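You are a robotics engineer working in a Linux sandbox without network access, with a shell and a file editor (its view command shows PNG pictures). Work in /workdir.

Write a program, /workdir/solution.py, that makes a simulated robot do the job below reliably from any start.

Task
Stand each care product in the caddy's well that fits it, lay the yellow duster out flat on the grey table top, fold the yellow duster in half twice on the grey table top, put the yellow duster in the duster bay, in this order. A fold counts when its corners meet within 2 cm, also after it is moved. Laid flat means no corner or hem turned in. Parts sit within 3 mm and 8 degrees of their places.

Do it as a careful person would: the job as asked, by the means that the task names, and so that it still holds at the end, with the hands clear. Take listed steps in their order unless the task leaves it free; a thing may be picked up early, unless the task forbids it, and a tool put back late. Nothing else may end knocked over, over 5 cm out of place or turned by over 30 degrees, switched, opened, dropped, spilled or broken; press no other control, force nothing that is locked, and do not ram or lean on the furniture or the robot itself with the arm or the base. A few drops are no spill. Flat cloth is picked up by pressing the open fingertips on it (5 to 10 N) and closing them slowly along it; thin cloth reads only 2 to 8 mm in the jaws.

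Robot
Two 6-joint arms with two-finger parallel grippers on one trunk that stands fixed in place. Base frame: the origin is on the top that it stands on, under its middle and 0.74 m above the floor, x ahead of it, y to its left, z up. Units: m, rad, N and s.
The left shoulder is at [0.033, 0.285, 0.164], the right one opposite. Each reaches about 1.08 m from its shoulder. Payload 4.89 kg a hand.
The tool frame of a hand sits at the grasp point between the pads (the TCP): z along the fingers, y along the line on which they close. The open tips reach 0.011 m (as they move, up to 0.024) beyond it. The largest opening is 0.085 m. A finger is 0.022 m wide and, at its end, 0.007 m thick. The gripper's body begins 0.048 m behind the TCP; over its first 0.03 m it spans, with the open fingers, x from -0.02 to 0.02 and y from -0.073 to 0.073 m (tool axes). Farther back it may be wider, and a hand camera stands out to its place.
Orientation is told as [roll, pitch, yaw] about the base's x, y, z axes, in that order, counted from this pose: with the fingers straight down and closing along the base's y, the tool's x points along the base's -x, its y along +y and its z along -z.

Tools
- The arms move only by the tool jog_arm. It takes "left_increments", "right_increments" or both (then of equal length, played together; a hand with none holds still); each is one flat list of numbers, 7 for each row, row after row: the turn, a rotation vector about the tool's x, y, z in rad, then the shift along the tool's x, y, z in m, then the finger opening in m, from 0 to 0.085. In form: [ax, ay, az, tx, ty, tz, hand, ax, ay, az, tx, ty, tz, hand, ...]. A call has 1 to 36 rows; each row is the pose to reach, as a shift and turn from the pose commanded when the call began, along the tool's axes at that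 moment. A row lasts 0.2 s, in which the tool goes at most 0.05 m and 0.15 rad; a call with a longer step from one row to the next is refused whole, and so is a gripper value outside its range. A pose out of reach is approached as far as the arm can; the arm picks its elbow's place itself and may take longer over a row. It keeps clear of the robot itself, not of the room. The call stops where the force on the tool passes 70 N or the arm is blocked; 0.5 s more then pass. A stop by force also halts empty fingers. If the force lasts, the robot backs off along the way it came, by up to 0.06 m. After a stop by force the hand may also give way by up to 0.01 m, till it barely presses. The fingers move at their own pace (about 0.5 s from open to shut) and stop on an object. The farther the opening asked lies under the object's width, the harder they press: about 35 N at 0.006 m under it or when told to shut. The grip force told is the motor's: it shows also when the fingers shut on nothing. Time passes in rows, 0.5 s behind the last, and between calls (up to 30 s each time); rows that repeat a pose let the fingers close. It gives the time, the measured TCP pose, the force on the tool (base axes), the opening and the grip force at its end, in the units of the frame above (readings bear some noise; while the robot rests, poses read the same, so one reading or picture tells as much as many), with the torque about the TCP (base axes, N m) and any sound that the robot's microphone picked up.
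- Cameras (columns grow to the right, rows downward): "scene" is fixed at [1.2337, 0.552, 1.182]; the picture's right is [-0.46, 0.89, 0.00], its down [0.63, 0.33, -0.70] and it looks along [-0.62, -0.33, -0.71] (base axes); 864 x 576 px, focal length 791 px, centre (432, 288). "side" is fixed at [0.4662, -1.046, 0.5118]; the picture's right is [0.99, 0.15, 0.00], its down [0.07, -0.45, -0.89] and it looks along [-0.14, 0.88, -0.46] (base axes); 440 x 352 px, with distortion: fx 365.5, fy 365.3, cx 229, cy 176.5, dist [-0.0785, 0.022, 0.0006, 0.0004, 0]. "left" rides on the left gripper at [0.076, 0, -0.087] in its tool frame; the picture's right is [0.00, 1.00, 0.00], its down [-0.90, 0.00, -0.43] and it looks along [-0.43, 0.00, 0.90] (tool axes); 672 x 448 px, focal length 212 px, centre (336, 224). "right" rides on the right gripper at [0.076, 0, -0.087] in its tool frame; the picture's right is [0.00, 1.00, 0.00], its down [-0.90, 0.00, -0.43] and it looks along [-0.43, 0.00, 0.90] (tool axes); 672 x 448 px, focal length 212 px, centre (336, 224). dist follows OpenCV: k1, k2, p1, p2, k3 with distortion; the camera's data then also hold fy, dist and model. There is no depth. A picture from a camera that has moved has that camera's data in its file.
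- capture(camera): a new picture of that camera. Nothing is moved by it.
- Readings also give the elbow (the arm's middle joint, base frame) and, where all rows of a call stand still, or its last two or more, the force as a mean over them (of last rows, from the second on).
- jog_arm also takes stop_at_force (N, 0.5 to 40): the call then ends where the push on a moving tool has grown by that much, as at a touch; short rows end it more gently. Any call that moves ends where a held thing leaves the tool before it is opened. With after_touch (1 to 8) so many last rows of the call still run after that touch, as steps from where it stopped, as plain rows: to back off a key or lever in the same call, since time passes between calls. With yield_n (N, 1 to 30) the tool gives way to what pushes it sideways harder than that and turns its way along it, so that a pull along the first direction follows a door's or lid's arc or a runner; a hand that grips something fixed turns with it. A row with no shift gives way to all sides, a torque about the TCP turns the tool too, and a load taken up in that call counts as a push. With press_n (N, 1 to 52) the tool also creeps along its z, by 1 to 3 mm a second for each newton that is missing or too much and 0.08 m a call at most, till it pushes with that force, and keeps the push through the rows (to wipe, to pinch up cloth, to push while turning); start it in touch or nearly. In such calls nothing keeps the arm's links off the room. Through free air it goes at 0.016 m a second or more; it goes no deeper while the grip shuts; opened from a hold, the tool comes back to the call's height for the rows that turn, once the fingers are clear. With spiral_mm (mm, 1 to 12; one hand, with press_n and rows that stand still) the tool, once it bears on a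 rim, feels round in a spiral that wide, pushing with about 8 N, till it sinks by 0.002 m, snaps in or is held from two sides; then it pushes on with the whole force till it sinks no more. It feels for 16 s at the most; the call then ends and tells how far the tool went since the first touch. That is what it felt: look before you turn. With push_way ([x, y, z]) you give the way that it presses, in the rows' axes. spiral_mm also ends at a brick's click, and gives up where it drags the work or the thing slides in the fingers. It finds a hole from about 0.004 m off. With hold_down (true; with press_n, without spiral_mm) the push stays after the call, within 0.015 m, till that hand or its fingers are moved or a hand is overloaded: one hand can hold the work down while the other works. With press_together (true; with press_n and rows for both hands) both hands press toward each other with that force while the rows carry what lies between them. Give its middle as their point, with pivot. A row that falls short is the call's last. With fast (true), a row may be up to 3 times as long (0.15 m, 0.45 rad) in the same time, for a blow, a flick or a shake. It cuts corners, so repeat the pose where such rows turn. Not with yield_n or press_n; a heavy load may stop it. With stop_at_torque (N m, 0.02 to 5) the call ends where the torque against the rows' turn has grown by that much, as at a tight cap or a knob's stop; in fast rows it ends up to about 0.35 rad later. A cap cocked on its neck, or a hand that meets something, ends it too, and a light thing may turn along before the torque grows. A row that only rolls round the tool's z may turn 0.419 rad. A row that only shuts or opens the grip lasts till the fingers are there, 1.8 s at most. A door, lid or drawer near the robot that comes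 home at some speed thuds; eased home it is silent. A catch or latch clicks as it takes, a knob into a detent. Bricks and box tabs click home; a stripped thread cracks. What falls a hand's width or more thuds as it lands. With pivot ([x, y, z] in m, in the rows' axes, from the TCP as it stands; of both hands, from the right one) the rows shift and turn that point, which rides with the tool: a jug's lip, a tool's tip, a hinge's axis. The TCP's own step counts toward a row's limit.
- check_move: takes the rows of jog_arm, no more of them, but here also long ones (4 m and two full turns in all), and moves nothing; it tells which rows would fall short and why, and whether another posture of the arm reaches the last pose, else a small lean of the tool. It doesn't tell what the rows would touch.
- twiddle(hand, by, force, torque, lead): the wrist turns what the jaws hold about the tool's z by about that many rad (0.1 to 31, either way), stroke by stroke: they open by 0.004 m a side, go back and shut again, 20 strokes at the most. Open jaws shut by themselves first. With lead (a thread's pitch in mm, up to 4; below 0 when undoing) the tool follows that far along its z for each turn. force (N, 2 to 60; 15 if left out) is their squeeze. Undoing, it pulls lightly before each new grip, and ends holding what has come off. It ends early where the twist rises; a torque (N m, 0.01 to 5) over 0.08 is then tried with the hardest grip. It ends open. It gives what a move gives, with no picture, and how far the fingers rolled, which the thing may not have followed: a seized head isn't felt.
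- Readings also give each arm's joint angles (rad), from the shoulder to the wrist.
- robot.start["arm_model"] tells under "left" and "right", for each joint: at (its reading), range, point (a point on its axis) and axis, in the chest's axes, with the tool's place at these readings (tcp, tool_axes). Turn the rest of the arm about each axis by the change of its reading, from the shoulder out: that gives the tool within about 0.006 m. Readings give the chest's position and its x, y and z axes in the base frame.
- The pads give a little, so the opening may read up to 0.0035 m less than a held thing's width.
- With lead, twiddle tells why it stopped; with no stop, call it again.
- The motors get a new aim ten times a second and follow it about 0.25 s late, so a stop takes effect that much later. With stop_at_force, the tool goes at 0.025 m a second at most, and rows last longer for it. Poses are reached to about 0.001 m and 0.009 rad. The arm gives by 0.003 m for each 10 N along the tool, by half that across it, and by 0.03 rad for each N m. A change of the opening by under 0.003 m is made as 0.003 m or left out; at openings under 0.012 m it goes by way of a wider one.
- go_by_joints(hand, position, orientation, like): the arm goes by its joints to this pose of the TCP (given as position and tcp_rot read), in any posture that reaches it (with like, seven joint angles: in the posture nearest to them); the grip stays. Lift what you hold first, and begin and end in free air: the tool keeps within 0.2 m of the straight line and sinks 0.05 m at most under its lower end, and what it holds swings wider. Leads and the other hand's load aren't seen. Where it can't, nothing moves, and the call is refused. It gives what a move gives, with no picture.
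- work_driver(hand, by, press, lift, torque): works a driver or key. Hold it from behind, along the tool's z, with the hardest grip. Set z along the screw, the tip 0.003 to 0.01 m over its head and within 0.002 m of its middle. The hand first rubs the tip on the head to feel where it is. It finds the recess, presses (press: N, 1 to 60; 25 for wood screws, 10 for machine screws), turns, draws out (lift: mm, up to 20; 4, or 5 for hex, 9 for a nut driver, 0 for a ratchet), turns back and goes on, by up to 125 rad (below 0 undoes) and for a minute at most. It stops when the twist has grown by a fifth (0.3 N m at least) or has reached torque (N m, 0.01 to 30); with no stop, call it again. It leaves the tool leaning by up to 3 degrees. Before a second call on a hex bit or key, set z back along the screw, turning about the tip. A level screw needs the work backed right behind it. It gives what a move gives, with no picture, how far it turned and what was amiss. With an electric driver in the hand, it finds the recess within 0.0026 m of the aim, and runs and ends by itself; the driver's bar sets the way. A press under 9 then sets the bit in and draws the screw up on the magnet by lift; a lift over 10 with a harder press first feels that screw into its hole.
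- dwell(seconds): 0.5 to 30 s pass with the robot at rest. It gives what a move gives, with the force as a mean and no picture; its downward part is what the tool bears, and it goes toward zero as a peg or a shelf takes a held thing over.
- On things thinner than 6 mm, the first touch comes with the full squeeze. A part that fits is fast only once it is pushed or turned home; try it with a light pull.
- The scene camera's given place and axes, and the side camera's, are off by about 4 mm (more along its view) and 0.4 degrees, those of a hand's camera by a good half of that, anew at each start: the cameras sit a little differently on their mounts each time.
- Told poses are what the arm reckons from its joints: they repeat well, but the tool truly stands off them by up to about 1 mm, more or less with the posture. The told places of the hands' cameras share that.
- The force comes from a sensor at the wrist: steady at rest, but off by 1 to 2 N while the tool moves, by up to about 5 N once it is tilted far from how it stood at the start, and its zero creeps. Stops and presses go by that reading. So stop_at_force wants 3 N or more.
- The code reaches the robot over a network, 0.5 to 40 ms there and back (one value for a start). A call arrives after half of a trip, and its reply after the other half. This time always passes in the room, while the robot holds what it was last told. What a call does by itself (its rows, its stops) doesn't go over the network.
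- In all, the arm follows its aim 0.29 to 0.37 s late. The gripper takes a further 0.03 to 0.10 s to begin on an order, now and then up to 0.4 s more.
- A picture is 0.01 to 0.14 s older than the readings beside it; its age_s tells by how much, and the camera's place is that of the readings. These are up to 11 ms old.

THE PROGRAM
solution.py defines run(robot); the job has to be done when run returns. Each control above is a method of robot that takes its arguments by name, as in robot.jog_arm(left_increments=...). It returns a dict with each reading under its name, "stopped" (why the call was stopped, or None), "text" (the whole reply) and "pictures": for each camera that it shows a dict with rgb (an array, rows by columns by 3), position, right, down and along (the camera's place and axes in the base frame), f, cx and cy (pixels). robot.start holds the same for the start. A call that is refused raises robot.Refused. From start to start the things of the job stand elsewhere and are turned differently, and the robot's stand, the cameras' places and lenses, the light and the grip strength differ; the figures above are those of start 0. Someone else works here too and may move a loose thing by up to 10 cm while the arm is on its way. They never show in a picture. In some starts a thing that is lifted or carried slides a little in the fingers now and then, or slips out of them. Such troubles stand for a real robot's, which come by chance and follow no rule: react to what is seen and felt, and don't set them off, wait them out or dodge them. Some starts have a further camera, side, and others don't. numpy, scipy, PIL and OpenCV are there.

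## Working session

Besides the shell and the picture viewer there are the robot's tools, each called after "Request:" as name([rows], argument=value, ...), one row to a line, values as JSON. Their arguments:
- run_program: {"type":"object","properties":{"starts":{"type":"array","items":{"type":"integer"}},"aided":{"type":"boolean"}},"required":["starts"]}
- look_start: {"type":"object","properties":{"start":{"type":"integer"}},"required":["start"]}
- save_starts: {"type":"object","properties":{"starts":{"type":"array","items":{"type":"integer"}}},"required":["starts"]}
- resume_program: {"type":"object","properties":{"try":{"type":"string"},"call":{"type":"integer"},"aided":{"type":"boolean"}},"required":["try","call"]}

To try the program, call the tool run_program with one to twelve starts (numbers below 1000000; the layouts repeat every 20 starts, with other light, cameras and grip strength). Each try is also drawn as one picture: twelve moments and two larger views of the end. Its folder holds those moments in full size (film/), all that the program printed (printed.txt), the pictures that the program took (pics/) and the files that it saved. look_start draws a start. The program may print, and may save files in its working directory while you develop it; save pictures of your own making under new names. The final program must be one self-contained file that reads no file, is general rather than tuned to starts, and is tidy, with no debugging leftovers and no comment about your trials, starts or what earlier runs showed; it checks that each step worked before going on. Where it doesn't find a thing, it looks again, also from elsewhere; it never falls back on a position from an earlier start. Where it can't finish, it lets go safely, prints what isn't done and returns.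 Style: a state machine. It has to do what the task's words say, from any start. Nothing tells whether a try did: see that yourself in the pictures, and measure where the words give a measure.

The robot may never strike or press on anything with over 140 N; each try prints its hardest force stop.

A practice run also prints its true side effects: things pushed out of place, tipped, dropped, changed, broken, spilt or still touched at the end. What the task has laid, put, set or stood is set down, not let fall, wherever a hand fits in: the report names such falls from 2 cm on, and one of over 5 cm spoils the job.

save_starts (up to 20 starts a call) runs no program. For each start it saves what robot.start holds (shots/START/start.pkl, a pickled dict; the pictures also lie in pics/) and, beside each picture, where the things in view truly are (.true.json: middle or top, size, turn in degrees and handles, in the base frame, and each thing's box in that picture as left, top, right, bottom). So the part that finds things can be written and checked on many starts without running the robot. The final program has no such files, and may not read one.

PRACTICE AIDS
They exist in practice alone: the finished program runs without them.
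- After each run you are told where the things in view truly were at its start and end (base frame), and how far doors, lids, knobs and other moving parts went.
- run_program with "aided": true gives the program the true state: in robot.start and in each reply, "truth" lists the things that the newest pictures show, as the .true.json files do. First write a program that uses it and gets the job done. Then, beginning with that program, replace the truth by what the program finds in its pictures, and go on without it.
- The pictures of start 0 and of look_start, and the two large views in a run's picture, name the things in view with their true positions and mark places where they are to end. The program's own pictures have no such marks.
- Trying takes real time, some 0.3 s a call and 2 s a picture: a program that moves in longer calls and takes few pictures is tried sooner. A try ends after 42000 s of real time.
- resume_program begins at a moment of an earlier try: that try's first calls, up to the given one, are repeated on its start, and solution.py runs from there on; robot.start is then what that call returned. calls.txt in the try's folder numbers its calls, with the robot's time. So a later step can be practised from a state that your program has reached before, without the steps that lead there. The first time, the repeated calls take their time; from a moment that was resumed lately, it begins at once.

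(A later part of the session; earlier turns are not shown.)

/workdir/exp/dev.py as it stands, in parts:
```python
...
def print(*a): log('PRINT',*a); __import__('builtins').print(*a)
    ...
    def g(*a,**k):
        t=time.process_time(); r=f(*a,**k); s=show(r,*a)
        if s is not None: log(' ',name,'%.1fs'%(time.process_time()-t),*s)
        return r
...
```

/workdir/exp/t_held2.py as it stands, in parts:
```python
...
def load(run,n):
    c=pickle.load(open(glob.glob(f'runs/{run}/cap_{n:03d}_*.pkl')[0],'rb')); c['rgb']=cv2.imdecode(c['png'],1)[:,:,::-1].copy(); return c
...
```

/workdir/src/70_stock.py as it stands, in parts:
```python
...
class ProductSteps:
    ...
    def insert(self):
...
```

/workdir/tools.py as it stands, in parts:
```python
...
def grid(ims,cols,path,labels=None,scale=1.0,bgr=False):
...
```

View /workdir/v/g.png

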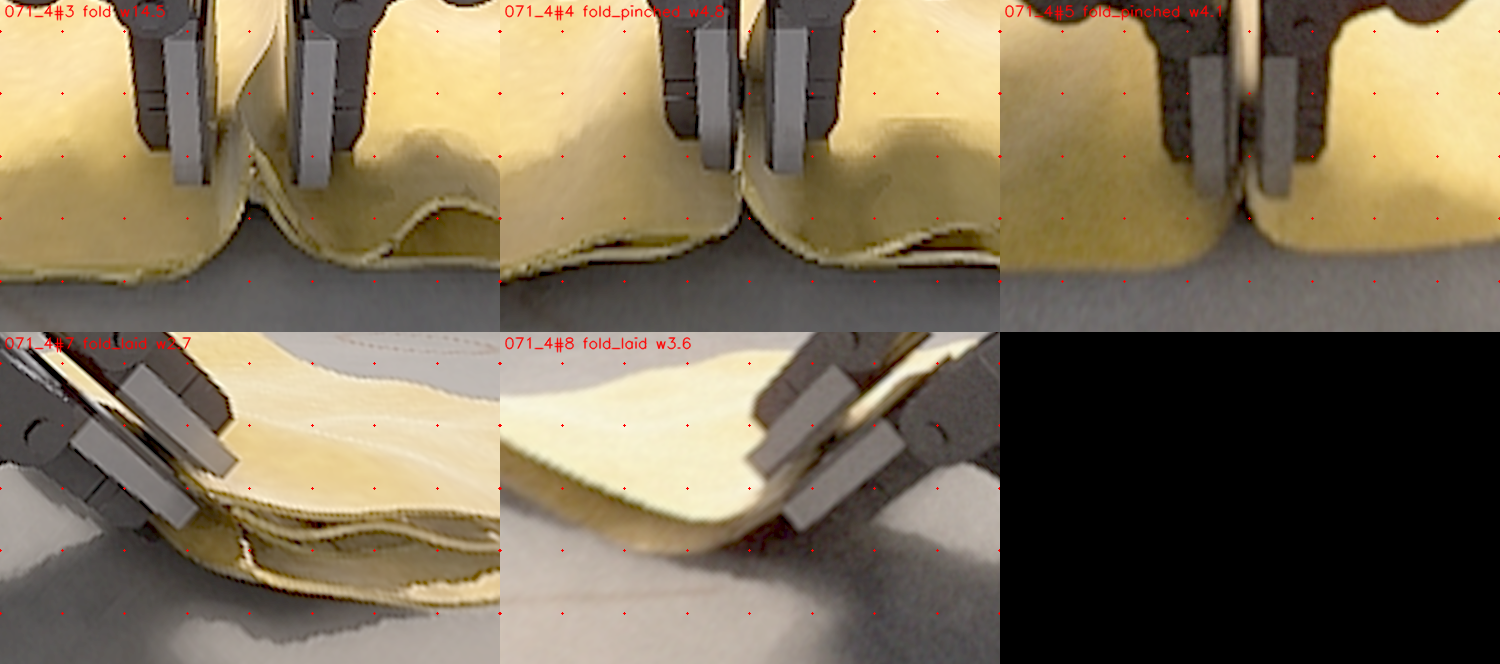

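```bash
cd /workdir; for d in runs/0[1-7]*_start*; do v=$(grep -h VARIANT $d/log.txt 2>/dev/null | head -1 | cut -d' ' -f4-); [ -n "$v" ] && echo "$(basename $d) | $v | $(grep -h -E 'FOLDED\? 2|RESULT STACK' $d/log.txt | sed -E 's/.*gap ([0-9]+).*/\1/' | tr '\n' ' ') | $(grep -h -E 'RESULT.*(pinched|swept)' $d/log.txt | head -1 | cut -d' ' -f4- | cut -c1-110)"; done; ls exp
```

```text
010_start1 | 0 | [418.1 c2] FOLDED? 2 True  | 
011_start1 | 1 | [418.1 c2] FOLDED? 2 True  | 
012_start1 | 2 | [418.1 c2] FOLDED? 2 True  | 
013_start1 | 0 | [418.1 c2] FOLDED? 2 True [441.1 c22] FOLDED? 2 False  | 
014_start1 | 0 | [418.1 c2] FOLDED? 2 True  | 
015_start1 | 2 | [418.1 c2] FOLDED? 2 True [437.0 c22] FOLDED? 2 True  | 
017_start4 | pics=2,acts="+S+S-" |  | 
018_start4 | probes=[{},dict(force=12),dict(force=4),dict(inset=.005),dict(lean=.45,inset=.025),dict(lean=.45,inset=.012),dict(force=20)] |  | 
019_start4 | probes=3*[dict(force=14)] |  | 
020_start4 | probes=3*[dict(force=4)] |  | 
021_start4 | probes=3*[dict(force=28)] |  | 
022_start4 | probes=3*[dict(force=7,inset=.004)] |  | 
023_start4 | force=16,stow=7 |  | pinched w [5.6, 4.8] gap 292 [[0, -22, 0], [2, 20, 0], [3, 17, -1], [1, -24, -1]]
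024_start4 | force=24 |  | pinched w [4.4, 6.5] gap 293 [[13, -20, 0], [4, 21, 0], [5, 18, -1], [14, -21, -1]]
025_start4 | force=20,b2=.004 |  | pinched w [8.3, 7.7] gap 291 [[12, -18, 0], [-2, 24, 0], [-2, 22, 0], [12, -22, -1]]
026_start4 | force=20,b1=.004,b2=.004 |  | pinched w [2.4, 2.4] gap 440 [[-20, 4, 1], [-19, 1, 0], [20, -2, 0], [17, -1, 0]]
027_start4 | sweep=.05,bow=.9,lean=.3,high=.004 |  | pinched w [5.3, 4.8] gap 287 [[14, -20, 0], [2, 23, 0], [2, 24, 0], [16, -20, -1]]
028_start4 | sweep=.042,bow=.9,lean=.3,high=.004 |  | pinched w [3.6, 3.6] gap 290 [[6, -17, 0], [-3, 21, 0], [-8, 31, -1], [5, -20, -1]]
029_start4 | sweep=.08,bow=.9,lean=.3,high=.004 |  | pinched w [5.3, 4.4] gap 250 [[0, -45, 0], [1, 34, 0], [0, 36, 0], [3, -43, -1]]
030_start4 | FOLD_WAYS=(0,(((0,1),.6,0),)) | 20 17  | fold 1 pinched w [8.0, 5.6] gap 249 [[-2, -44, 0], [1, 39, 0], [2, 38, -1], [2, -41, -1]]
031_start4 | FOLD_WAYS=(0,(((1,0),.9,0),)) | 9 22  | fold 1 pinched w [6.0, 7.7] gap 253 [[2, -43, 0], [0, 38, 0], [2, 35, -1], [4, -43, -1]]
032_start4 | par=.05 | 9  | stow 2 pinched w [2.7] gap 12 [[8, -1, 1], [9, -1, 0], [7, -1, 0], [18, -1, 1]]
033_start4 | STOW_FORCE=18,FOLDED_THICKNESS=.0065 | 9 22  | stow 2 pinched w [4.1] gap 12 [[2, 1, 0], [3, 1, 0], [3, 0, 0], [12, -2, 0]]
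034_start4 | STOW_FORCE=18,FOLDED_THICKNESS=.0065,STOW_DEPTH=.048 | 9 17  | stow 2 pinched w [10.9] gap 9 [[-5, 1, 0], [-4, 0, 0], [-5, 0, 0], [0, 2, 0]]
037_start4 | look=1,tail=[(-.10,.19,0),(-.085,.15,0),(-.04,.115,0),(.02,.06,.2),(.058,.013,.45)] | 9 168  | stow 2 pinched w [10.9] gap 10 [[-4, 0, 0], [-3, 0, 0], [-3, 0, 0], [2, 1, 0]]
038_start4 | tail=[(-.07,.125,0),(-.01,.12,0),(.03,.075,.2),(.058,.013,.45)] | 9 30  | stow 2 pinched w [10.9] gap 10 [[-3, 0, 0], [-2, 0, 0], [-2, 0, 0], [3, 2, 0]]
039_start4 | side=(0,1) | 9 52  | stow 2 pinched w [6.8] gap 12 [[8, -15, 0], [9, -15, 0], [9, -15, 0], [9, -8, 1]]
040_start4 | side=(0,1),STOW_DEPTH=.034,STOW_FORCE=7,FOLDED_THICKNESS=.005 | 9 143  | stow 2 pinched w [4.4] gap 20 [[4, -19, 0], [4, -19, 0], [4, -19, 0], [1, -4, 2]]
041_start4 | off=.025 | 9 20  | stow 2 pinched w [11.2] gap 9 [[-14, 5, 0], [-13, 5, 0], [-14, 4, 0], [-10, 4, 0]]
042_start4 | look=1,stroke=(.012,3) | 9 19  | stow 2 pinched w [10.0] gap 10 [[-3, 0, -1], [-2, 0, -1], [-2, 0, 0], [4, 2, 0]]
043_start4 | high=.05,stroke=(.012,6) | 9 25 19  | stow 2 pinched w [10.9] gap 10 [[-4, 0, -1], [-3, 0, 0], [-3, 0, 0], [3, 2, 0]]
044_start4 | side=(-1,0) | 9 251  | stow 2 pinched w [10.9] gap 11 [[14, 6, -2], [18, 6, 0], [16, 4, 0], [15, 6, -2]]
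045_start4 | folds=1,side=(0,1),FOLD_WAYS=(0,(((1,0),.9,0),)) |  | fold 1 pinched w [8.8, 6.0] gap 260 [[2, -36, 0], [4, 36, 0], [5, 35, 2], [4, -35, -1]]
046_start4 | inch=[(.014,4)] |  | 
047_start4 | STOW_DEPTH=.022,STOW_FORCE=10,FOLDED_THICKNESS=.005 | 9  | pinched w [2.0] along [7.0, 2.0, -2.0, 6.0] side [-2.0, 5.0, -2.0, -0.0] z [1.0, 2.0, 3.0, 5.0]
048_start4 | skew=.5 | 9  | pinched w [3.6] along [8.0, 3.0, -3.0, 8.0] side [-3.0, 4.0, -2.0, 0.0] z [1.0, 2.0, 3.0, 6.0]
049_start4 | skew=-.5 | 9  | pinched w [3.2] along [8.0, 2.0, -2.0, 8.0] side [-3.0, 4.0, -2.0, 0.0] z [1.0, 2.0, 3.0, 6.0]
050_start4 | bow=-.7,h=.05 | 9  | pinched w [10.4] along [8.0, 2.0, -2.0, 6.0] side [-2.0, 5.0, -2.0, 1.0] z [1.0, 2.0, 3.0, 5.0]
051_start4 | STOW_DEPTH=.022,STOW_FORCE=10,FOLDED_THICKNESS=.005 | 9 17  | stow 2 pinched w [2.0] gap 9 [[-1, 0, 0], [0, 0, 0], [-1, 0, 0], [6, 1, 0]]
052_start4 | STOW_DEPTH=.028,STOW_FORCE=12,FOLDED_THICKNESS=.005,high=.015 | 9 18  | stow 2 pinched w [2.0] gap 10 [[-3, -1, 0], [-2, -1, 0], [-2, -1, 0], [1, -1, 0]]
053_start4 | sweep=.06,inset=.025 | 9 61  | pinched w [11.2] along [7.0, 2.0, -2.0, 10.0] side [-2.0, 5.0, -2.0, -1.0] z [1.0, 2.0, 3.0, 6.0] gap 12
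054_start4 | STOW_DEPTH=.024,STOW_FORCE=10,FOLDED_THICKNESS=.005,combs=[(.016,.08,4),(.075,.07,4)] | 9 42  | 
055_start4 | STOW_DEPTH=.022,STOW_FORCE=10,FOLDED_THICKNESS=.005 | 9 19  | 
056_start4 | STOW_DEPTH=.022,STOW_FORCE=10,FOLDED_THICKNESS=.005,over=.04,open=.05,far=.05,tip=.010,z=.002,bow=1.0 | 9 17  | 
057_start4 | sweep=.08,flap=.02,force=25 | 9 60  | pinched w [49.1] at -0.352 along [-10.0, -4.0, 4.0, 13.0] side [2.0, -4.0, 4.0, -2.0] z [2.0, 6.0, 4.0, 17.0] 
059_start4 | seeds=[(.036,.012,14)],last=.06 | 16  | fold 1 pinched w [4.8, 8.8] gap 258 [[2, -35, 0], [-8, 35, 0], [-11, 42, -1], [4, -34, -1]]
060_start4 | STOW_DEPTH=.034,STOW_FORCE=7.,FOLDED_THICKNESS=.005 | 16 15  | pinched w [4.4] at 0.266 along [13.0, 0.0, -0.0, 15.0] side [-5.0, 3.0, -1.0, 4.0] z [1.0, 2.0, 3.0, 8.0] top 
061_start4 | STOW_DEPTH=.024,STOW_FORCE=10.,FOLDED_THICKNESS=.005 | 16 13  | pinched w [8.8] at 0.268 along [14.0, -1.0, 1.0, 6.0] side [-4.0, 4.0, -1.0, 1.0] z [1.0, 2.0, 3.0, 6.0] top 0
063_start4 | DOUBLE_SWEEP=.034,DOUBLE_FORCE=20. | 16 16  | fold 1 pinched w [3.2, 4.1] gap 282 [[-10, -30, 0], [1, 16, 0], [-1, 19, -1], [-9, -30, -1]]
064_start4 | DOUBLE_SWEEP=.034,DOUBLE_FORCE=10. | 13 13  | fold 1 pinched w [3.6, 3.2] gap 299 [[-1, -16, 0], [3, 13, 0], [1, 16, -1], [-2, -18, -1]]
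065_start4 | DOUBLE_SWEEP=.030,DOUBLE_FORCE=12. | 83 83  | fold 1 pinched w [2.4, 3.2] gap 309 [[9, -8, 0], [6, 11, 0], [4, 16, -1], [4, -21, -1]]
066_start4 | DOUBLE_SWEEP=.037,DOUBLE_FORCE=12.,off=(0,.004) | 11 11  | fold 1 pinched w [3.2, 3.6] gap 304 [[9, -8, 0], [2, 18, 0], [1, 19, 0], [8, -13, 0]]
067_start4 | DOUBLE_SWEEP=.034,DOUBLE_FORCE=12.,off=(0,-.005) | 329  | fold 1 pinched w [2.0, 0.9] gap 312 [[13, -8, 0], [6, 8, 0], [0, 17, -1], [10, -15, 0]]
068_start4 | DOUBLE_SWEEP=.046,DOUBLE_FORCE=12.,to=.013,up=.0025 | 14 14  | fold 1 swept w [12.4, 11.6] gap 294 [[7, -14, 0], [-2, 20, 0], [-7, 27, -1], [5, -18, 0]]
069_start4 | DOUBLE_SWEEP=.046,DOUBLE_FORCE=12.,to=.013,up=.0025,off=(0,-.005) | 17 17  | fold 1 swept w [12.4, 11.2] gap 296 [[3, -17, 0], [-1, 18, 0], [-1, 18, 0], [3, -17, -1]]
070_start4 | DOUBLE_SWEEP=.040,DOUBLE_FORCE=12.,off=(0,-.005) | 128 128  | fold 1 pinched w [4.1, 6.0] gap 305 [[8, -13, 0], [9, 10, 0], [6, 15, -1], [1, -29, 0]]
071_start4 | stow=1 | 36 36 38  | fold 1 pinched w [4.8, 4.1] gap 289 [[1, -18, 0], [-5, 21, 0], [-13, 32, -1], [0, -20, -1]]
TRUST_TRUTH
base0.py
c1.py
c2.py
cdev.py
d62.py
dev.py
e1.py
e2.py
e3.py
ed.py
f1.py
f2.py
foldlog.py
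m1.py
m2.py
mk_states.py
mock.py
mounts.pkl
out.sh
queue.txt
res.py
states_008.pkl
story.py
stow2.py
t_b18.py
t_cadgeo.py
t_cal.py
t_cloth.py
t_col.py
t_edge.py
t_elbow.py
t_f2.py
t_find.py
t_fitpairs.py
t_flat.py
t_gap.py
t_held.py
t_held2.py
t_held3.py
t_heldlog.py
t_hue.py
t_lean.py
t_lying.py
t_notch.py
t_pairs.py
t_plan.py
t_policy.py
t_prof.py
t_review.py
t_route.py
t_short.py
t_slides.py
t_stow.py
t_two.py
t_ways.py
t_x5.py
v8.py
x1.py
x10.py
x11.py
x12.py
x13.py
x14.py
x15.py
x16.py
x17.py
x18.py
x19.py
x2.py
x3.py
x4.py
x5.py
x6.py
x7.py
x8.py
x9.py
xlib.py
```

```bash
cd /workdir; for d in runs/062_start*; do echo == $d; grep -h -E 'RESULT fold 1|FOLDED' $d/log.txt | sed -E 's/^\[([0-9]+)[^]]*\] //; s/RESULT fold 1 //' | cut -c1-110; done | grep -v -E "^FOLDED\? 2" | head -130
```

```text
== runs/062_start0
FOLDED? 1 True gap 7 [[-0.75, 158.75, -2.0], [2.25, 164.75, -2.0], [-2.75, -163.25, 0.0], [1.25, -160.25, 4.0]
pinched w [6.7, 6.1] gap 261 [[-1, -28, 0], [-2, -27, 0], [3, 26, 1], [3, 26, 0]]
hanging w [4.0, 4.0] gap 29 [[9, 3, 35], [10, -9, 21], [-8, 5, 26], [-13, 0, 37]]
laid w [4.0, 4.0] gap 29 [[10, 5, 1], [-13, -12, 4], [0, 7, 6], [3, 0, 10]]
FOLDED? 1 True gap 5 [[-0.25, -165.75, -0.5], [-2.25, -161.75, 0.5], [2.75, 165.25, 0.5], [-0.25, 162.25, -0.5
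pinched w [12.8, 4.4] gap 273 [[11, 18, 0], [10, 20, 0], [3, -20, -1], [4, -20, -1]]
hanging w [5.3, 4.0] gap 34 [[-13, -12, 12], [-4, 3, 32], [9, 6, 31], [9, 4, 29]]
laid w [5.3, 4.0] gap 30 [[-16, -10, 1], [2, 3, 3], [9, 6, 2], [4, 2, 2]]
== runs/062_start1
FOLDED? 1 True gap 11 [[0.25, -166.25, 5.0], [-0.75, 158.75, -1.0], [0.25, 165.75, -2.0], [0.25, -158.25, -2.0
pinched w [6.0, 7.6] gap 249 [[-3, 36, 1], [2, -21, 1], [0, -22, 0], [2, 25, 0]]
hanging w [4.4, 3.6] gap 36 [[20, 0, 37], [-12, -3, 43], [-15, -5, 30], [9, 9, 30]]
laid w [4.4, 3.6] gap 20 [[9, -4, 1], [-1, -2, 4], [-3, -4, 1], [-6, 10, 2]]
== runs/062_start11
FOLDED? 1 True gap 10 [[-1.25, -166.0, 1.75], [-0.25, 158.0, 0.75], [0.75, 165.0, -1.25], [0.75, -157.0, -1.25
pinched w [4.0, 6.8] gap 278 [[4, 21, -1], [16, -15, 0], [19, -8, 0], [9, 15, 0]]
hanging w [3.6, 4.0] gap 47 [[6, -26, 37], [-6, 7, 35], [-5, 14, 15], [7, 3, 16]]
laid w [3.6, 4.0] gap 51 [[16, -27, 1], [7, 7, 7], [-12, 16, 3], [-9, 5, 11]]
FOLDED? 1 True gap 33 [[-10.0, 158.25, 1.25], [-5.0, 154.25, -0.75], [-1.0, -169.75, -3.75], [16.0, -142.75, 3
== runs/062_start12
FOLDED? 1 True gap 9 [[-2.25, -161.75, 2.5], [5.75, 159.25, 0.5], [-0.25, 165.25, -1.5], [-3.25, -162.75, -1.5
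pinched w [8.4, 7.3] gap 267 [[3, 29, 0], [1, -24, 0], [-1, -24, 0], [3, 26, 0]]
hanging w [3.6, 3.6] gap 35 [[-14, 9, 30], [9, 2, 32], [12, -6, 12], [-8, -5, 17]]
laid w [3.6, 3.6] gap 30 [[10, 12, 4], [10, 3, 3], [-12, -8, 1], [-9, -7, 3]]
FOLDED? 1 True gap 5 [[0.5, -159.0, -2.75], [-0.5, 160.0, 1.25], [-1.5, 163.0, 3.25], [1.5, -164.0, -1.75]]
pinched w [7.6, 7.6] gap 268 [[9, 16, 1], [-1, -27, 0], [-3, -29, -1], [5, 24, 0]]
hanging w [3.6, 3.6] gap 40 [[-14, -11, 13], [9, -6, 15], [16, 10, 29], [-11, 7, 30]]
laid w [3.6, 3.1] gap 36 [[-12, -8, 11], [-11, -14, 1], [14, 12, 4], [8, 8, 9]]
== runs/062_start14
FOLDED? 1 True gap 8 [[0.25, 164.5, -3.0], [-0.75, 160.5, -4.0], [1.25, -163.5, 0.0], [-0.75, -161.5, 7.0]]
pinched w [13.2, 6.5] gap 273 [[4, -24, 0], [4, -23, 0], [9, 19, 0], [7, 22, 0]]
hanging w [5.3, 3.2] gap 35 [[12, 7, 30], [11, 6, 30], [-8, -15, 11], [-17, 4, 30]]
laid w [5.3, 3.2] gap 40 [[13, 11, 1], [3, 1, 4], [-18, -14, 6], [2, 2, 11]]
FOLDED? 1 True gap 12 [[-0.75, -166.25, -4.75], [0.25, -160.25, 5.25], [-0.75, 164.75, 4.25], [1.25, 161.75, -
pinched w [4.8, 7.6] gap 265 [[20, -1, 0], [16, 4, 0], [1, -27, -2], [1, -25, 0]]
hanging w [4.3, 5.3] gap 44 [[8, 7, 14], [19, 0, 36], [-24, -8, 34], [-4, 0, 28]]
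laid w [4.3, 4.8] gap 24 [[-13, 9, 9], [8, 0, 1], [4, -6, 16], [2, -2, 1]]
== runs/062_start15
FOLDED? 1 True gap 10 [[-0.75, 166.75, -2.0], [0.25, -160.25, -2.0], [0.25, -165.25, 0.0], [0.25, 158.75, 4.0]
pinched w [4.0, 5.1] gap 276 [[10, -19, 0], [10, 18, 0], [5, 26, 1], [7, -24, 0]]
hanging w [4.0, 3.2] gap 29 [[-5, 6, 10], [3, 6, 11], [9, -6, 33], [-8, -6, 32]]
laid w [4.0, 3.2] gap 31 [[-12, 6, 5], [-11, 6, 4], [15, -8, 1], [7, -4, 10]]
FOLDED? 1 True gap 21 [[-2.0, -164.0, -2.5], [-3.0, -158.0, -4.5], [3.0, 168.0, -4.5], [2.0, 154.0, 11.5]]
pinched w [7.2, 6.1] gap 271 [[-6, 31, 1], [-3, 25, -1], [7, -17, 0], [4, -21, -1]]
hanging w [3.6, 4.0] gap 33 [[11, -8, 34], [11, -2, 25], [-5, 10, 13], [-18, 0, 40]]
laid w [3.6, 4.0] gap 31 [[10, -9, 1], [-2, 0, 1], [-16, 8, 3], [8, 1, 19]]
FOLDED? 1 True gap 25 [[-4.75, 169.75, 0.0], [-5.75, -153.25, 0.0], [2.25, -165.25, 0.0], [8.25, 148.75, 0.0]]
== runs/062_start17
FOLDED? 1 True gap 7 [[-1.25, -164.75, -0.75], [-0.25, 161.25, 4.25], [-0.25, 165.25, -1.75], [1.75, -161.75, 
pinched w [4.5, 8.8] gap 261 [[2, 31, 0], [6, -22, 0], [7, -20, 0], [3, 34, 0]]
hanging w [4.5, 3.5] gap 32 [[-9, 12, 32], [9, 1, 32], [0, -11, 11], [-1, -1, 27]]
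laid w [4.8, 3.5] gap 26 [[6, 9, 2], [9, 2, 1], [-12, -10, 1], [-1, -1, 2]]
== runs/062_start18
FOLDED? 1 True gap 21 [[-5.75, 163.0, 1.75], [13.25, 154.0, 2.75], [-4.75, -161.0, -4.25], [-2.75, -156.0, -0.
pinched w [7.2, 7.2] gap 252 [[0, -29, 0], [0, -29, -2], [7, 27, 0], [7, 28, 0]]
hanging w [3.6, 5.2] gap 25 [[4, 12, 36], [7, -12, 32], [-3, 1, 24], [-9, -2, 28]]
laid w [3.6, 5.2] gap 26 [[9, 11, 1], [6, -15, 1], [-8, 3, 1], [-7, 2, 11]]
FOLDED? 1 True gap 20 [[-5.25, 165.0, -2.0], [9.75, 153.0, 3.0], [-4.25, -162.0, -8.0], [-0.25, -156.0, 7.0]]
pinched w [10.4, 3.6] gap 253 [[3, -18, -1], [3, -18, -1], [3, 26, 0], [4, 26, 1]]
hanging w [10.4, 3.2] gap 117 [[-8, -19, 18], [-24, 52, 6], [9, 20, 1], [23, -52, 34]]
laid w [10.4, 3.2] gap 117 [[9, -24, 3], [-14, 50, 29], [-22, 31, 1], [26, -56, 1]]
FOLDED? 1 True gap 13 [[1.0, -164.0, -0.75], [-2.0, 154.0, 2.25], [-1.0, 167.0, -0.75], [2.0, -157.0, -0.75]]
pinched w [11.2, 7.2] gap 276 [[0, 28, 0], [13, -10, 0], [15, -9, 0], [1, 25, 0]]
hanging w [2.4, 5.6] gap 56 [[6, -24, 35], [-10, 3, 28], [8, 21, 1], [-4, 1, 16]]
laid w [2.4, 3.6] gap 75 [[28, -29, 2], [-1, 6, 8], [-27, 22, 1], [1, 1, 11]]
== runs/062_start19
FOLDED? 1 True gap 7 [[-2.25, -163.0, 0.75], [0.75, 159.0, -0.25], [2.75, 166.0, -0.25], [-1.25, -162.0, -0.25
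pinched w [4.8, 3.7] gap 272 [[2, 29, 2], [8, -28, 0], [10, -21, 0], [6, 22, 0]]
hanging w [3.3, 3.7] gap 29 [[7, -11, 31], [-4, -2, 37], [-8, 6, 13], [6, 7, 13]]
laid w [3.7, 3.7] gap 28 [[13, -11, 1], [8, -1, 4], [-10, 5, 4], [-9, 6, 2]]
== runs/062_start5
FOLDED? 1 True gap 5 [[0.75, 163.25, -1.25], [-0.25, -160.75, -1.25], [-0.25, -165.75, -0.25], [-0.25, 163.25,
pinched w [8.8, 7.3] gap 260 [[0, -28, 0], [5, 27, 0], [5, 28, 0], [1, -28, -1]]
hanging w [4.4, 4.4] gap 38 [[-9, -7, 30], [10, 14, 24], [17, -1, 34], [-18, -6, 40]]
laid w [3.9, 4.4] gap 29 [[-7, -8, 1], [-7, 17, 2], [11, 1, 1], [2, -10, 4]]
FOLDED? 1 True gap 29 [[-6.75, 162.0, -0.5], [22.25, 160.0, -0.5], [-12.75, -165.0, -0.5], [-2.75, -157.0, 1.5
== runs/062_start6
FOLDED? 1 True gap 3 [[-0.75, 163.5, 0.0], [2.25, 164.5, -1.0], [-0.75, -163.5, -1.0], [-0.75, -164.5, 2.0]]
pinched w [4.1, 8.1] gap 282 [[-5, -32, 0], [6, -18, 3], [9, 16, 0], [5, 24, -1]]
hanging w [3.7, 4.1] gap 40 [[-6, -14, 31], [-13, 13, 11], [6, 5, 12], [14, -6, 33]]
laid w [3.7, 3.7] gap 32 [[9, -11, 2], [-12, 12, 5], [-10, 6, 3], [14, -7, 1]]
FOLDED? 1 True gap 28 [[-2.75, 163.5, -3.75], [-1.75, 158.5, -5.75], [-1.75, -169.5, -5.75], [6.25, -152.5, 15
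== runs/062_start9
FOLDED? 1 True gap 26 [[-5.0, 167.75, -0.5], [13.0, 148.75, -0.5], [-4.0, -158.25, -0.5], [-4.0, -158.25, 1.5]
FOLDED? 1 True gap 18 [[0.5, -168.75, 2.5], [2.5, -150.75, 5.5], [-2.5, 162.25, -1.5], [-0.5, 157.25, -6.5]]
pinched w [4.0, 7.6] gap 269 [[6, 23, 0], [4, 28, 1], [-13, -47, 2], [2, -22, 0]]
hanging w [3.6, 3.2] gap 65 [[-20, -13, 22], [-18, -2, 45], [24, 24, 52], [14, -10, 22]]
laid w [3.6, 3.2] gap 50 [[-17, -8, 12], [14, 0, 17], [17, 22, 1], [-15, -16, 1]]
```

```bash
cd /workdir; cat src/10_arms.py; grep -n -A32 "def find_table" src/*.py | cut -d- -f3- ; grep -h find_table runs/062*/log.txt | cut -c1-120
```

```text
# ---------------------------------------------------------------- the arms

UPPER_ARM, FOREARM, WRIST_LINK, TOOL_LENGTH = 0.425, 0.392, 0.1, 0.242
SHOULDER_SIDE, FOREARM_SIDE, WRIST_SIDE = 0.138, 0.007, 0.134
WRIST_TURN = 2.95
FINGERS_DOWN = np.diag([-1.0, 1.0, -1.0])
MAST = [((0.0, 0.0, 0.03), (-0.02, 0.0, 0.09), 3, 0.048),
        ((-0.02, 0.0, 0.10), (-0.24, 0.0, 1.0), 24, 0.030)]


def make_pose(place, yaw=0.0, pitch=0.0, roll=0.0):
    place = np.asarray(place, float)
    parts = np.broadcast_arrays(place[..., 0], place[..., 1], place[..., 2], yaw, pitch, roll)
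    return np.stack(parts, -1)


def moved(pose, shift=(0.0, 0.0, 0.0), z=None):
    pose = np.array(pose, float)
    pose[..., :len(shift)] += shift
    if z is not None:
        pose[..., 2] = z
    return pose


def tool_axes(pose):
    pose = np.asarray(pose, float)
    turn = Rotation.from_euler("ZYX", pose.reshape(-1, 6)[:, 3:]).as_matrix()
    return (turn @ FINGERS_DOWN).reshape(pose.shape[:-1] + (3, 3))


def backed(pose, distance):
    """A pose drawn back along its fingers."""
    return moved(pose, -distance * tool_axes(pose)[:, 2])


def tip_length(opening):
    """How far the fingertips reach beyond the grasp point."""
    return math.sqrt(0.0571 ** 2 - (opening / 2 - 0.0049) ** 2) - 0.0325


def strung(links):
    """Balls (centres, radii) along links given as (start, end, count, radius)."""
    centres = [np.linspace(a, b, n, axis=-2) for a, b, n, _ in links]
    radii = [np.full(n, r) for _, _, n, r in links]
    return np.concatenate(centres, -2), np.concatenate(radii)


def joined(*balls):
    return np.concatenate([c for c, _ in balls], -2), np.concatenate([r for _, r in balls])


def ball_gap(a, b):
    """The least distance between two sets of balls."""
    (p, r), (q, s) = a, b
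    square = dot(p, p)[..., None] + dot(q, q)[..., None, :] - 2 * p @ np.swapaxes(q, -1, -2)
    return (np.sqrt(np.maximum(square, 0)) - r[:, None] - s).min((-1, -2))


def carried(balls, pose):
    """Balls given in the tool frame, with the tool at this pose."""
    return pose[..., None, :3] + balls[0] @ np.swapaxes(tool_axes(pose), -1, -2), balls[1]


def bottom(balls):
    return (balls[0][..., 2] - balls[1]).min(-1)


def finger_balls(opening):
    """Both fingers with their links, in the tool frame."""
    half, tip = opening / 2, tip_length(opening)
    knuckle = (0.055 + 0.008 * opening / OPEN, -0.063 - 0.024 * opening / OPEN)
    links = []
    for x, y in itertools.product((-1, 1), repeat=2):
        pad, joint = y * (half + 0.0035), (0.007 * x, y * (half + 0.024), tip - 0.051)
        links += [((0.007 * x, pad, tip - 0.004), (0.007 * x, pad, tip - 0.034), 4, 0.005),
                  ((0.007 * x, y * (half + 0.010), tip - 0.040), joint, 2, 0.009),
                  (joint, (0.007 * x, y * knuckle[0], knuckle[1]), 3, 0.011),
                  ((0.013 * x, y * (half + 0.008), tip - 0.046), (0.013 * x, y * 0.014, -0.075), 3, 0.008)]
    return strung(links)


PALM = strung([((0, -0.028, -0.068), (0, 0.028, -0.068), 3, 0.021),
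               ((0, 0, -0.105), (0, 0, -0.20), 4, 0.042),
               ((-0.046, -0.01, -0.092), (-0.046, 0.01, -0.092), 2, 0.022),
               ((0.055, 0, -0.108), (0.080, 0, -0.094), 2, 0.020)])


class Arm:
    """Closed-form kinematics of one arm, elbow up, for one pose or many."""

    def __init__(self, start, hand):
        self.foot = np.add(start["chest position"], start["arm_model"][hand]["point"][0])
        self.inward = -1.0 if hand == "left" else 1.0

    def heading(self, pose):
        wrist = pose[..., :3] - TOOL_LENGTH * tool_axes(pose)[..., 2] - self.foot
        side = np.arcsin(WRIST_SIDE / np.maximum(norm(wrist[..., :2]), WRIST_SIDE))
        return bearing(wrist) - self.inward * side

    def unwound(self, pose):
        pose = np.array(pose, float)
        heading = self.heading(pose)
        pose[..., 3] = heading + wrap(pose[..., 3] - heading)
        return pose

    def body(self, pose, opening):
        """The arm's parts as balls, and the slack (m) left to its reach and joints."""
        pose = np.asarray(pose, float)
        axes, heading = tool_axes(pose), self.heading(pose)
        fingers = axes[..., 2]
        ahead = at_height(direction(heading), 0.0)
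        side = self.inward * np.cross(UP, ahead)
        link = unit(np.cross(fingers, self.inward * side))
        wrist = pose[..., :3] - TOOL_LENGTH * fingers
        bend = wrist - WRIST_LINK * link
        out, high = dot(bend - self.foot, ahead), bend[..., 2] - self.foot[2]
        span = np.hypot(out, high)
        cosine = (UPPER_ARM ** 2 + span ** 2 - FOREARM ** 2) / (2 * UPPER_ARM * np.maximum(span, 1e-3))
        lean = np.arctan2(out, high) - np.arccos(np.clip(cosine, -1, 1))
        foot = np.broadcast_to(self.foot, ahead.shape)
        elbow = foot + UPPER_ARM * (np.sin(lean)[..., None] * ahead + np.cos(lean)[..., None] * UP)
        end = bend - (WRIST_SIDE - FOREARM_SIDE) * side
        slack = np.minimum.reduce([
            UPPER_ARM + FOREARM - 0.006 - span, span - 0.14, 0.2 * (lean + 1.55),
            norm((wrist - self.foot)[..., :2]) - WRIST_SIDE - 0.015,
            0.2 * (WRIST_TURN - np.abs(pose[..., 3] - heading))])
        return {
            "slack": slack,
            "fingers": carried(finger_balls(opening), pose),
            "palm": carried(PALM, pose),
            "wrist": strung([(wrist, wrist - 0.02 * fingers, 2, 0.046),
                             (wrist, bend - 0.02 * link, 4, 0.044),
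                             (bend, end - 0.02 * side, 4, 0.044)]),
            "forearm": strung([(end, elbow + FOREARM_SIDE * side, 10, 0.047)]),
            "trunk": strung([(foot - 0.15 * UP, foot - 0.11 * UP, 2, 0.076),
                             (foot - 0.06 * UP, foot + 0.02 * UP, 3, 0.064),
                             (foot, foot + 0.165 * side, 5, 0.064),
                             (foot + SHOULDER_SIDE * side, elbow + SHOULDER_SIDE * side, 11, 0.056),
                             (elbow, elbow + 0.165 * side, 4, 0.064)]),
        }


def whole(body):
    return joined(*(body[part] for part in ("fingers", "palm", "wrist", "forearm", "trunk")))


def own_gap(body):
    """The room that an arm keeps from its limits, from itself, from the mast and from the table."""
    hand = joined(body["fingers"], body["palm"])
    return np.minimum.reduce([body["slack"] + 0.02, ball_gap(joined(hand, body["wrist"]), body["trunk"]),
                              ball_gap(hand, body["forearm"]), ball_gap(whole(body), strung(MAST)),
                              bottom(body["fingers"]) + 0.04, bottom(joined(body["palm"], body["wrist"])) + 0.005])


src/43_products.py:4:def find_table(pictures):
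    """The table top's least and greatest (x, y), from the first long edges ahead and to the right."""
    xs, ys = np.arange(0.25, 0.76, 0.003), np.arange(-0.10, -0.86, -0.003)
    plane = spread_out(xs, ys).reshape(len(ys), len(xs), 3)
    edges = []
    for places, lines, along in ((xs, plane[ys > -0.42].swapaxes(0, 1), (0, 0.003, 0)),
                                 (ys, plane[:, xs < 0.48], (0.003, 0, 0))):
        met, seen = 0.0, 0.0
        for picture in pictures:
            pixels = picture.project(lines)
            heading, free = direction(2 * bearing(picture.project(lines + along) - pixels)), picture.sees(pixels)
            met, seen = met + (free * dot(sampled(picture.grain, pixels), heading)).sum(1), seen + free.sum(1)
        straight = met / (seen + 10)
        edges.append(places[np.argmax(straight > 0.6 * straight.max())])
    front, right = edges
    return np.array([[front - TABLE_SIZE[0], right], [front, right + TABLE_SIZE[1]]])


def colour_likeness(picture, skin, origins, axes):
    """For many placings of a product: the area with the right colour, that in view, and all of it."""
    points, normals, colours = skin
    eyes = unit(np.einsum("ni,nij->nj", picture.place - origins, axes) - points.mean(0))
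    areas = eyes @ normals.T
    placing, index = np.nonzero(areas > 0.3 * norm(normals))
    pixels = picture.project(origins[placing] + np.einsum("nij,nj->ni", axes[placing], points[index]))
    middle, spread = np.moveaxis(np.array(list(COLOURS.values()))[colours[index]], 1, 0)
    off = (sampled(picture.tints, pixels) - middle) / spread
    area, seen = areas[placing, index], picture.sees(pixels)
    return np.array([np.bincount(placing, values, len(origins))
                     for values in (area * seen * np.exp(-dot(off, off) / 4), area * seen, area)])


def product_likeness(pictures, product):
[30.0 c19]   find_table 0.2s [[-0.102, -0.547], [0.598, 0.653]]
[38.3 c19]   find_table 0.2s [[-0.099, -0.649], [0.601, 0.551]]
[34.6 c19]   find_table 0.2s [[-0.15, -0.649], [0.55, 0.551]]
[28.3 c17]   find_table 0.2s [[-0.105, -0.496], [0.595, 0.704]]
[28.4 c17]   find_table 0.2s [[-0.099, -0.496], [0.601, 0.704]]
[28.2 c17]   find_table 0.2s [[-0.102, -0.598], [0.598, 0.602]]
[28.6 c17]   find_table 0.2s [[-0.102, -0.598], [0.598, 0.602]]
[28.2 c17]   find_table 0.2s [[-0.099, -0.496], [0.601, 0.704]]
[29.4 c17]   find_table 0.2s [[-0.102, -0.598], [0.598, 0.602]]
[35.2 c19]   find_table 0.2s [[-0.102, -0.649], [0.598, 0.551]]
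[36.9 c19]   find_table 0.2s [[-0.102, -0.7], [0.598, 0.5]]
[28.1 c17]   find_table 0.2s [[-0.102, -0.499], [0.598, 0.701]]
```

```bash
cd /workdir; cat > exp/t_front.py <<'EOF'
import pickle,glob,cv2,numpy as np,sys
sys.path.insert(0,'.'); import tools
ims=[];lab=[]
for d in sorted(glob.glob('runs/062_start*')):
    f=sorted(glob.glob(d+'/cap_*_inspect.pkl'))[3]; c=pickle.load(open(f,'rb')); rgb=cv2.imdecode(c['png'],1)[:,:,::-1].copy()
    ims.append(cv2.resize(rgb,None,fx=.6,fy=.6,interpolation=cv2.INTER_AREA)); lab.append(d[5:]); print(d,c['truth'].get('grey table top'))
tools.grid(ims,4,'v/g.png',lab)
EOF
python3 exp/t_front.py
```

```text
runs/062_start0 {'name': 'grey table top', 'top': [0.25, 0.05, 0.0], 'size': [1.18, 0.68], 'yaw': 90.0}
runs/062_start1 {'name': 'grey table top', 'top': [0.25, -0.05, 0.0], 'size': [1.18, 0.68], 'yaw': 90.0}
runs/062_start11 {'name': 'grey table top', 'top': [0.2, -0.05, 0.0], 'size': [1.18, 0.68], 'yaw': 90.0}
runs/062_start12 {'name': 'grey table top', 'top': [0.25, 0.1, 0.0], 'size': [1.18, 0.68], 'yaw': 90.0}
runs/062_start14 {'name': 'grey table top', 'top': [0.25, 0.1, 0.0], 'size': [1.18, 0.68], 'yaw': 90.0}
runs/062_start15 {'name': 'grey table top', 'top': [0.25, 0.0, 0.0], 'size': [1.18, 0.68], 'yaw': 90.0}
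runs/062_start17 {'name': 'grey table top', 'top': [0.25, 0.0, 0.0], 'size': [1.18, 0.68], 'yaw': 90.0}
runs/062_start18 {'name': 'grey table top', 'top': [0.25, 0.1, 0.0], 'size': [1.18, 0.68], 'yaw': 90.0}
runs/062_start19 {'name': 'grey table top', 'top': [0.25, 0.0, 0.0], 'size': [1.18, 0.68], 'yaw': 90.0}
runs/062_start5 {'name': 'grey table top', 'top': [0.25, -0.05, 0.0], 'size': [1.18, 0.68], 'yaw': 90.0}
runs/062_start6 {'name': 'grey table top', 'top': [0.25, -0.1, 0.0], 'size': [1.18, 0.68], 'yaw': 90.0}
runs/062_start9 {'name': 'grey table top', 'top': [0.25, 0.1, 0.0], 'size': [1.18, 0.68], 'yaw': 90.0}
```

View /workdir/v/g.png

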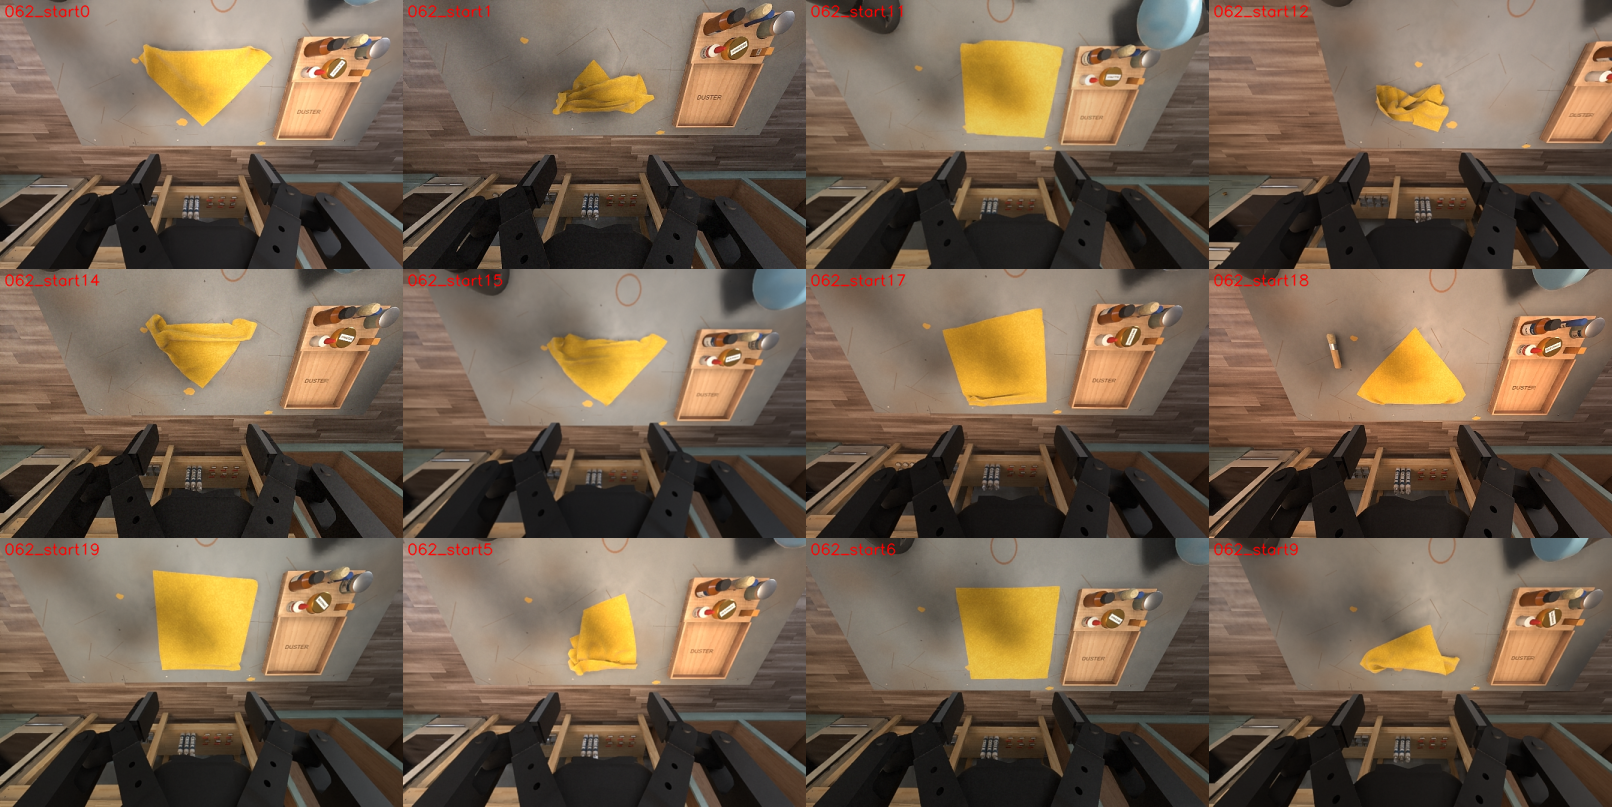

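```bash
cd /workdir; rm -rf old/src_ridge; cp -r src old/src_ridge; cat src/60_scene.py | sed -n 1,75p; sed -n 1,102p src/40_pictures.py | grep -n -E "def |class "; grep -n "def room_gap" -A14 src/*.py | cut -d- -f3-
```

```text
# ---------------------------------------------------------------- what is known of the table

SURE, DOUBTFUL, GONE = 0.32, 0.22, 0.12
CALM = 0.25


class Scene:
    """Takes the pictures and keeps track of table, caddy and products."""

    def __init__(self, hands):
        self.hands = hands
        self.mounts = {hand: np.zeros(6) for hand in HANDS}
        self.recent = deque(maxlen=8)
        self.table = self.caddy = None
        self.loose, self.last_seen = {}, {}
        self.seated, self.given_up, self.mistaken = [], [], []

    def products(self, without=None):
        seats = [self.caddy.seat(kind) for kind in self.seated]
        return [product for product in seats + list(self.loose.values()) if product.kind != without]

    def things(self, without=None):
        return [self.caddy] + self.products(without) if self.caddy else []

    @property
    def missing(self):
        return [kind for kind in KINDS if kind not in (*self.loose, *self.seated, *self.given_up)]

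    def note(self, product):
        kind = product.kind
        self.forget(kind)
        self.last_seen[kind] = product.middle
        if product.upright and norm(product.origin - self.caddy.seat(kind).origin) < 0.0045:
            self.seated.append(kind)
        else:
            self.loose[kind] = product

    def forget(self, kind):
        self.loose.pop(kind, None)
        self.seated = [other for other in self.seated if other != kind]

    def see(self, hand):
        """A picture from a hand's camera, once the arm has come to rest."""
        hands = self.hands
        time.sleep(CALM)
        shot = hands.call("capture", camera=hand)["pictures"][hand]
        arms = [hands.arm[arm].body(hands.pose(arm), np.clip(hands.width(arm), 0, OPEN)) for arm in HANDS]
        self.recent.append(Picture(shot, joined(*map(whole, arms)), self.mounts[hand]))
        return self.recent[-1]

    def look_at(self, target, distance, choice=0):
        """Look down on a point with whichever hand can; choice picks another side to look from."""
        hands, things = self.hands, self.things()
        for hand in sorted(HANDS, key=lambda hand: abs(target[1] - 0.08 - hands.arm[hand].foot[1])):
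            poses = view_poses(hands, hand, target, distance, things)
            if choice:
                poses = poses[np.abs(poses[:, 4]) > 0.1]
            if len(poses):
                hands.arrange({hand: poses[3 * choice % len(poses)]}, things)
                return self.see(hand)
        raise Trouble("no pose to look from")

    def calibrate(self, hand):
        """Look at the caddy from several sides, which tells how the hand's camera is mounted."""
        hands, things = self.hands, self.things()
        poses = view_poses(hands, hand, self.caddy.to_base(BLOCK_TOP * UP), 0.19, things)
        pictures = []
        while len(poses) and len(pictures) < 3:
            pose, poses = poses[0], poses[np.abs(wrap(poses[:, 3] - poses[0, 3])) > 1.2]
            poses = poses[np.argsort(np.abs(poses[:, 4]) + 0.2 * np.abs(poses[:, 3] - pose[3]))]
            try:
                hands.arrange({hand: pose}, things, lowest=0.09)
            except Trouble:
                continue
            pictures.append(self.see(hand))
4:def sampled(image, pixels):
12:def blurred(image, sigma):
16:class Picture:
19:    def __init__(self, shot, arms, mount=np.zeros(6)):
31:    def remount(self, mount):
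37:    def free_ranges(self, rays, balls):
46:    def table_grey(rgb, places, free):
52:    def project(self, points):
56:    def rays(self, pixels):
59:    def on_plane(self, pixels, z):
63:    def sees(self, pixels):
66:    def shows(self, points):
73:    def tints(self):
79:    def slopes(self):
91:    def grain(self):
98:def yellowness(colour):
src/20_things.py:233:def room_gap(balls, things):
    centres, radii = balls
    gaps = [(thing.distance(centres) - radii).min(-1) for thing in things]
    return np.minimum.reduce(gaps + [np.full(centres.shape[:-2], 1.0)])
```

```bash
cd /workdir; cat exp/t_ways.py; sed -n 1,60p exp/mock.py
```

```text
import glob,pickle,json,numpy as np,time,math,sys
exec(compile(''.join(open(f).read() for f in sorted(glob.glob('/workdir/src/[0-9]*.py'))),'src','exec'),globals())
class R: pass
def rect(m,size): return Outline((np.abs(MAP-m)<np.array(size)/2).all(-1),np.zeros(MAP_SHAPE,bool))
class Got(Exception): pass
def approach(s,options):
    t=time.process_time(); p=best_plan(s.hands,options,s.scene.things()); raise Got(p,time.process_time()-t)
DusterSteps.approach=approach
def show(f):
    try: f()
    except Got as g:
        p,t=g.args
        if not p: return 'NONE(%.0fs)'%t,None
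        q=[x for x,_ in p.values()]; w=np.mean([x.way[-1] for x in q],0)
        return '%s[%s|%.2f,%.2f t%.1f b%.1f]%s'%(''.join(h[0] for h in p),','.join('%.2g'%x.lean for x in q),w[0],w[1],w[3],w[4],'(%.0fs)'%t if t>2 else ''),p
for k in map(int,sys.argv[1:]) if sys.argv[1:] else range(20):
    r=R(); r.start=pickle.load(open(f'/workdir/shots/{k}/start.pkl','rb')); H=Hands(r)
    T={t['name']:t for f in glob.glob(f'/workdir/shots/{k}/**/*.true.json',recursive=True) for t in json.load(open(f))['things']}
    top=np.array(T['grey table top']['top'][:2]) if 'grey table top' in T else np.array(T['oak caddy']['centre'][:2])-(.135,.33)
    sc=Scene(H); sc.table=np.array([top-TABLE_SIZE/2,top+TABLE_SIZE/2]); sc.caddy=Caddy(at_height(top+(0.03,0.33),0.),0.); sc.seated=list(KINDS); H.choose_parking(sc.things())
    d=DusterSteps(H,sc); m=d.space.middle; out=[]; x,y=np.eye(2)
    for h in (x,-x):
        d.outline=rect(m,(.326,.326)); d.heading=h; d.moves=[]; out.append('S'+show(d.spread)[0])
        d.moves=[State.SPREAD]; out.append('M'+show(d.smooth)[0])
    t,p=show(d.fold); out.append('F1'+t)
    if p:
        d.plan=p; c=p['left'][0].outward; mid=np.mean([q.way[-1,:2] for q,_ in p.values()],0)-.055*c
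        d.outline=rect(mid,.33-.165*np.abs(c.round())); d.folds=1; t,p=show(d.fold); out.append('F2'+t)
    if p:
        d.plan=p; d.crease=c=p['left'][0].outward; mid=np.mean([q.way[-1,:2] for q,_ in p.values()],0)-.04*c
        d.outline=rect(mid,(.165,.165)); d.folds=2; out.append('ST'+show(d.stow)[0])
    print(k,m.round(2),' '.join(out),flush=True)
import os,sys,glob,pickle,numpy as np,tools,cv2
os.makedirs('/tmp/mock_start4',exist_ok=True); os.chdir('/tmp/mock_start4'); os.system('rm -f *')
exec(compile(open('/workdir/solution.py').read(),'solution.py','exec'),globals())
class Robot:
    class Refused(Exception): pass
    def __init__(s,k):
        s.start=pickle.load(open(f'/workdir/shots/{k}/start.pkl','rb')); s.r={q:v for q,v in s.start.items() if q!='pictures'}; s.pic=None
    def jog_arm(s,**a):
        for h in HANDS:
            if h+'_increments' not in a: continue
            R=np.reshape(a[h+'_increments'],(-1,7)); assert 1<=len(R)<=36
            Q=np.vstack([np.zeros(7),R]); rot=Rotation.from_rotvec(Q[:,:3])
            assert norm(np.diff(Q[:,3:6],axis=0)).max()<=.05 and (rot[:-1].inv()*rot[1:]).magnitude().max()<=.15,(h,R)
            r,p,y=s.r[h+'_tcp_rot']; A=tool_axes(make_pose((0,0,0),y,p,r)); s.r[h+'_position']=s.r[h+'_position']+A@R[-1,3:6]
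            s.r[h+'_tcp_rot']=Rotation.from_matrix(A@rot[-1].as_matrix()@FINGERS_DOWN).as_euler('ZYX')[::-1]; s.r[h+'_width']=max(R[-1,6],.002)
        s.r['time']+=.5+.2*len(R); return dict(s.r,stopped=None)
    def capture(s,camera): return dict(s.r,stopped=None,pictures={camera:s.pic})
time.sleep=lambda t:None
rb=Robot(4); JOB=Job(rb); sc=JOB.scene; du=JOB.duster
cs=tools.caps('/workdir/runs/007_start4','look'); t=cs[0]['truth']['oak caddy']
sc.caddy=Caddy(at_height(np.array(t['centre'][:2])-(.105,0),0.),0.); top=sc.caddy.origin[:2]-(.03,.33); sc.table=np.array([top-TABLE_SIZE/2,top+TABLE_SIZE/2]); sc.seated=list(KINDS)
Job.step=lambda j,st:(log('STATE',st.name),_step(j,st))[1]
def rect(m,size):
    return Outline((np.abs(MAP-m)<np.array(size)/2).all(-1),np.zeros(MAP_SHAPE,bool))
for c in cs:
    rb.pic=c; TRUTH.update(c['truth']); st=JOB.step(State.INSPECT); print(st,JOB.step(st))
DusterSteps.changed=lambda *a:0
for k in range(6):
    du.outline=rect((.38,0),(.32,.32)); print(JOB.step(State.SPREAD))
du.outline=rect((.38,0),(.32,.32)); print(JOB.step(State.SMOOTH),JOB.step(State.SMOOTH));print(JOB.step(State.FOLD),du.crease,du.expected)
du.outline=rect((.38,0),(.16,.32)); print(JOB.step(State.FOLD),du.crease,du.expected)
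du.outline=rect((.38,0),(.16,.16)); TRUTH['yellow duster']['own_corners']=[[.3,float(os.environ.get('SY',-1))*.08,.001*i] for i in range(4)]; 'views' in globals() and views(du); print(JOB.step(State.STOW),du.crease,du.expected,du.in_bay(rect(du.expected,(.16,.16))))
du.outline=rect(du.expected,(.16,.16)); TRUTH['yellow duster']['own_corners']=[[.44-float(os.environ.get('SY',-1))*.08,.35,.001*i] for i in range(4)]; 'views' in globals() and views(du); JOB.finish()
```

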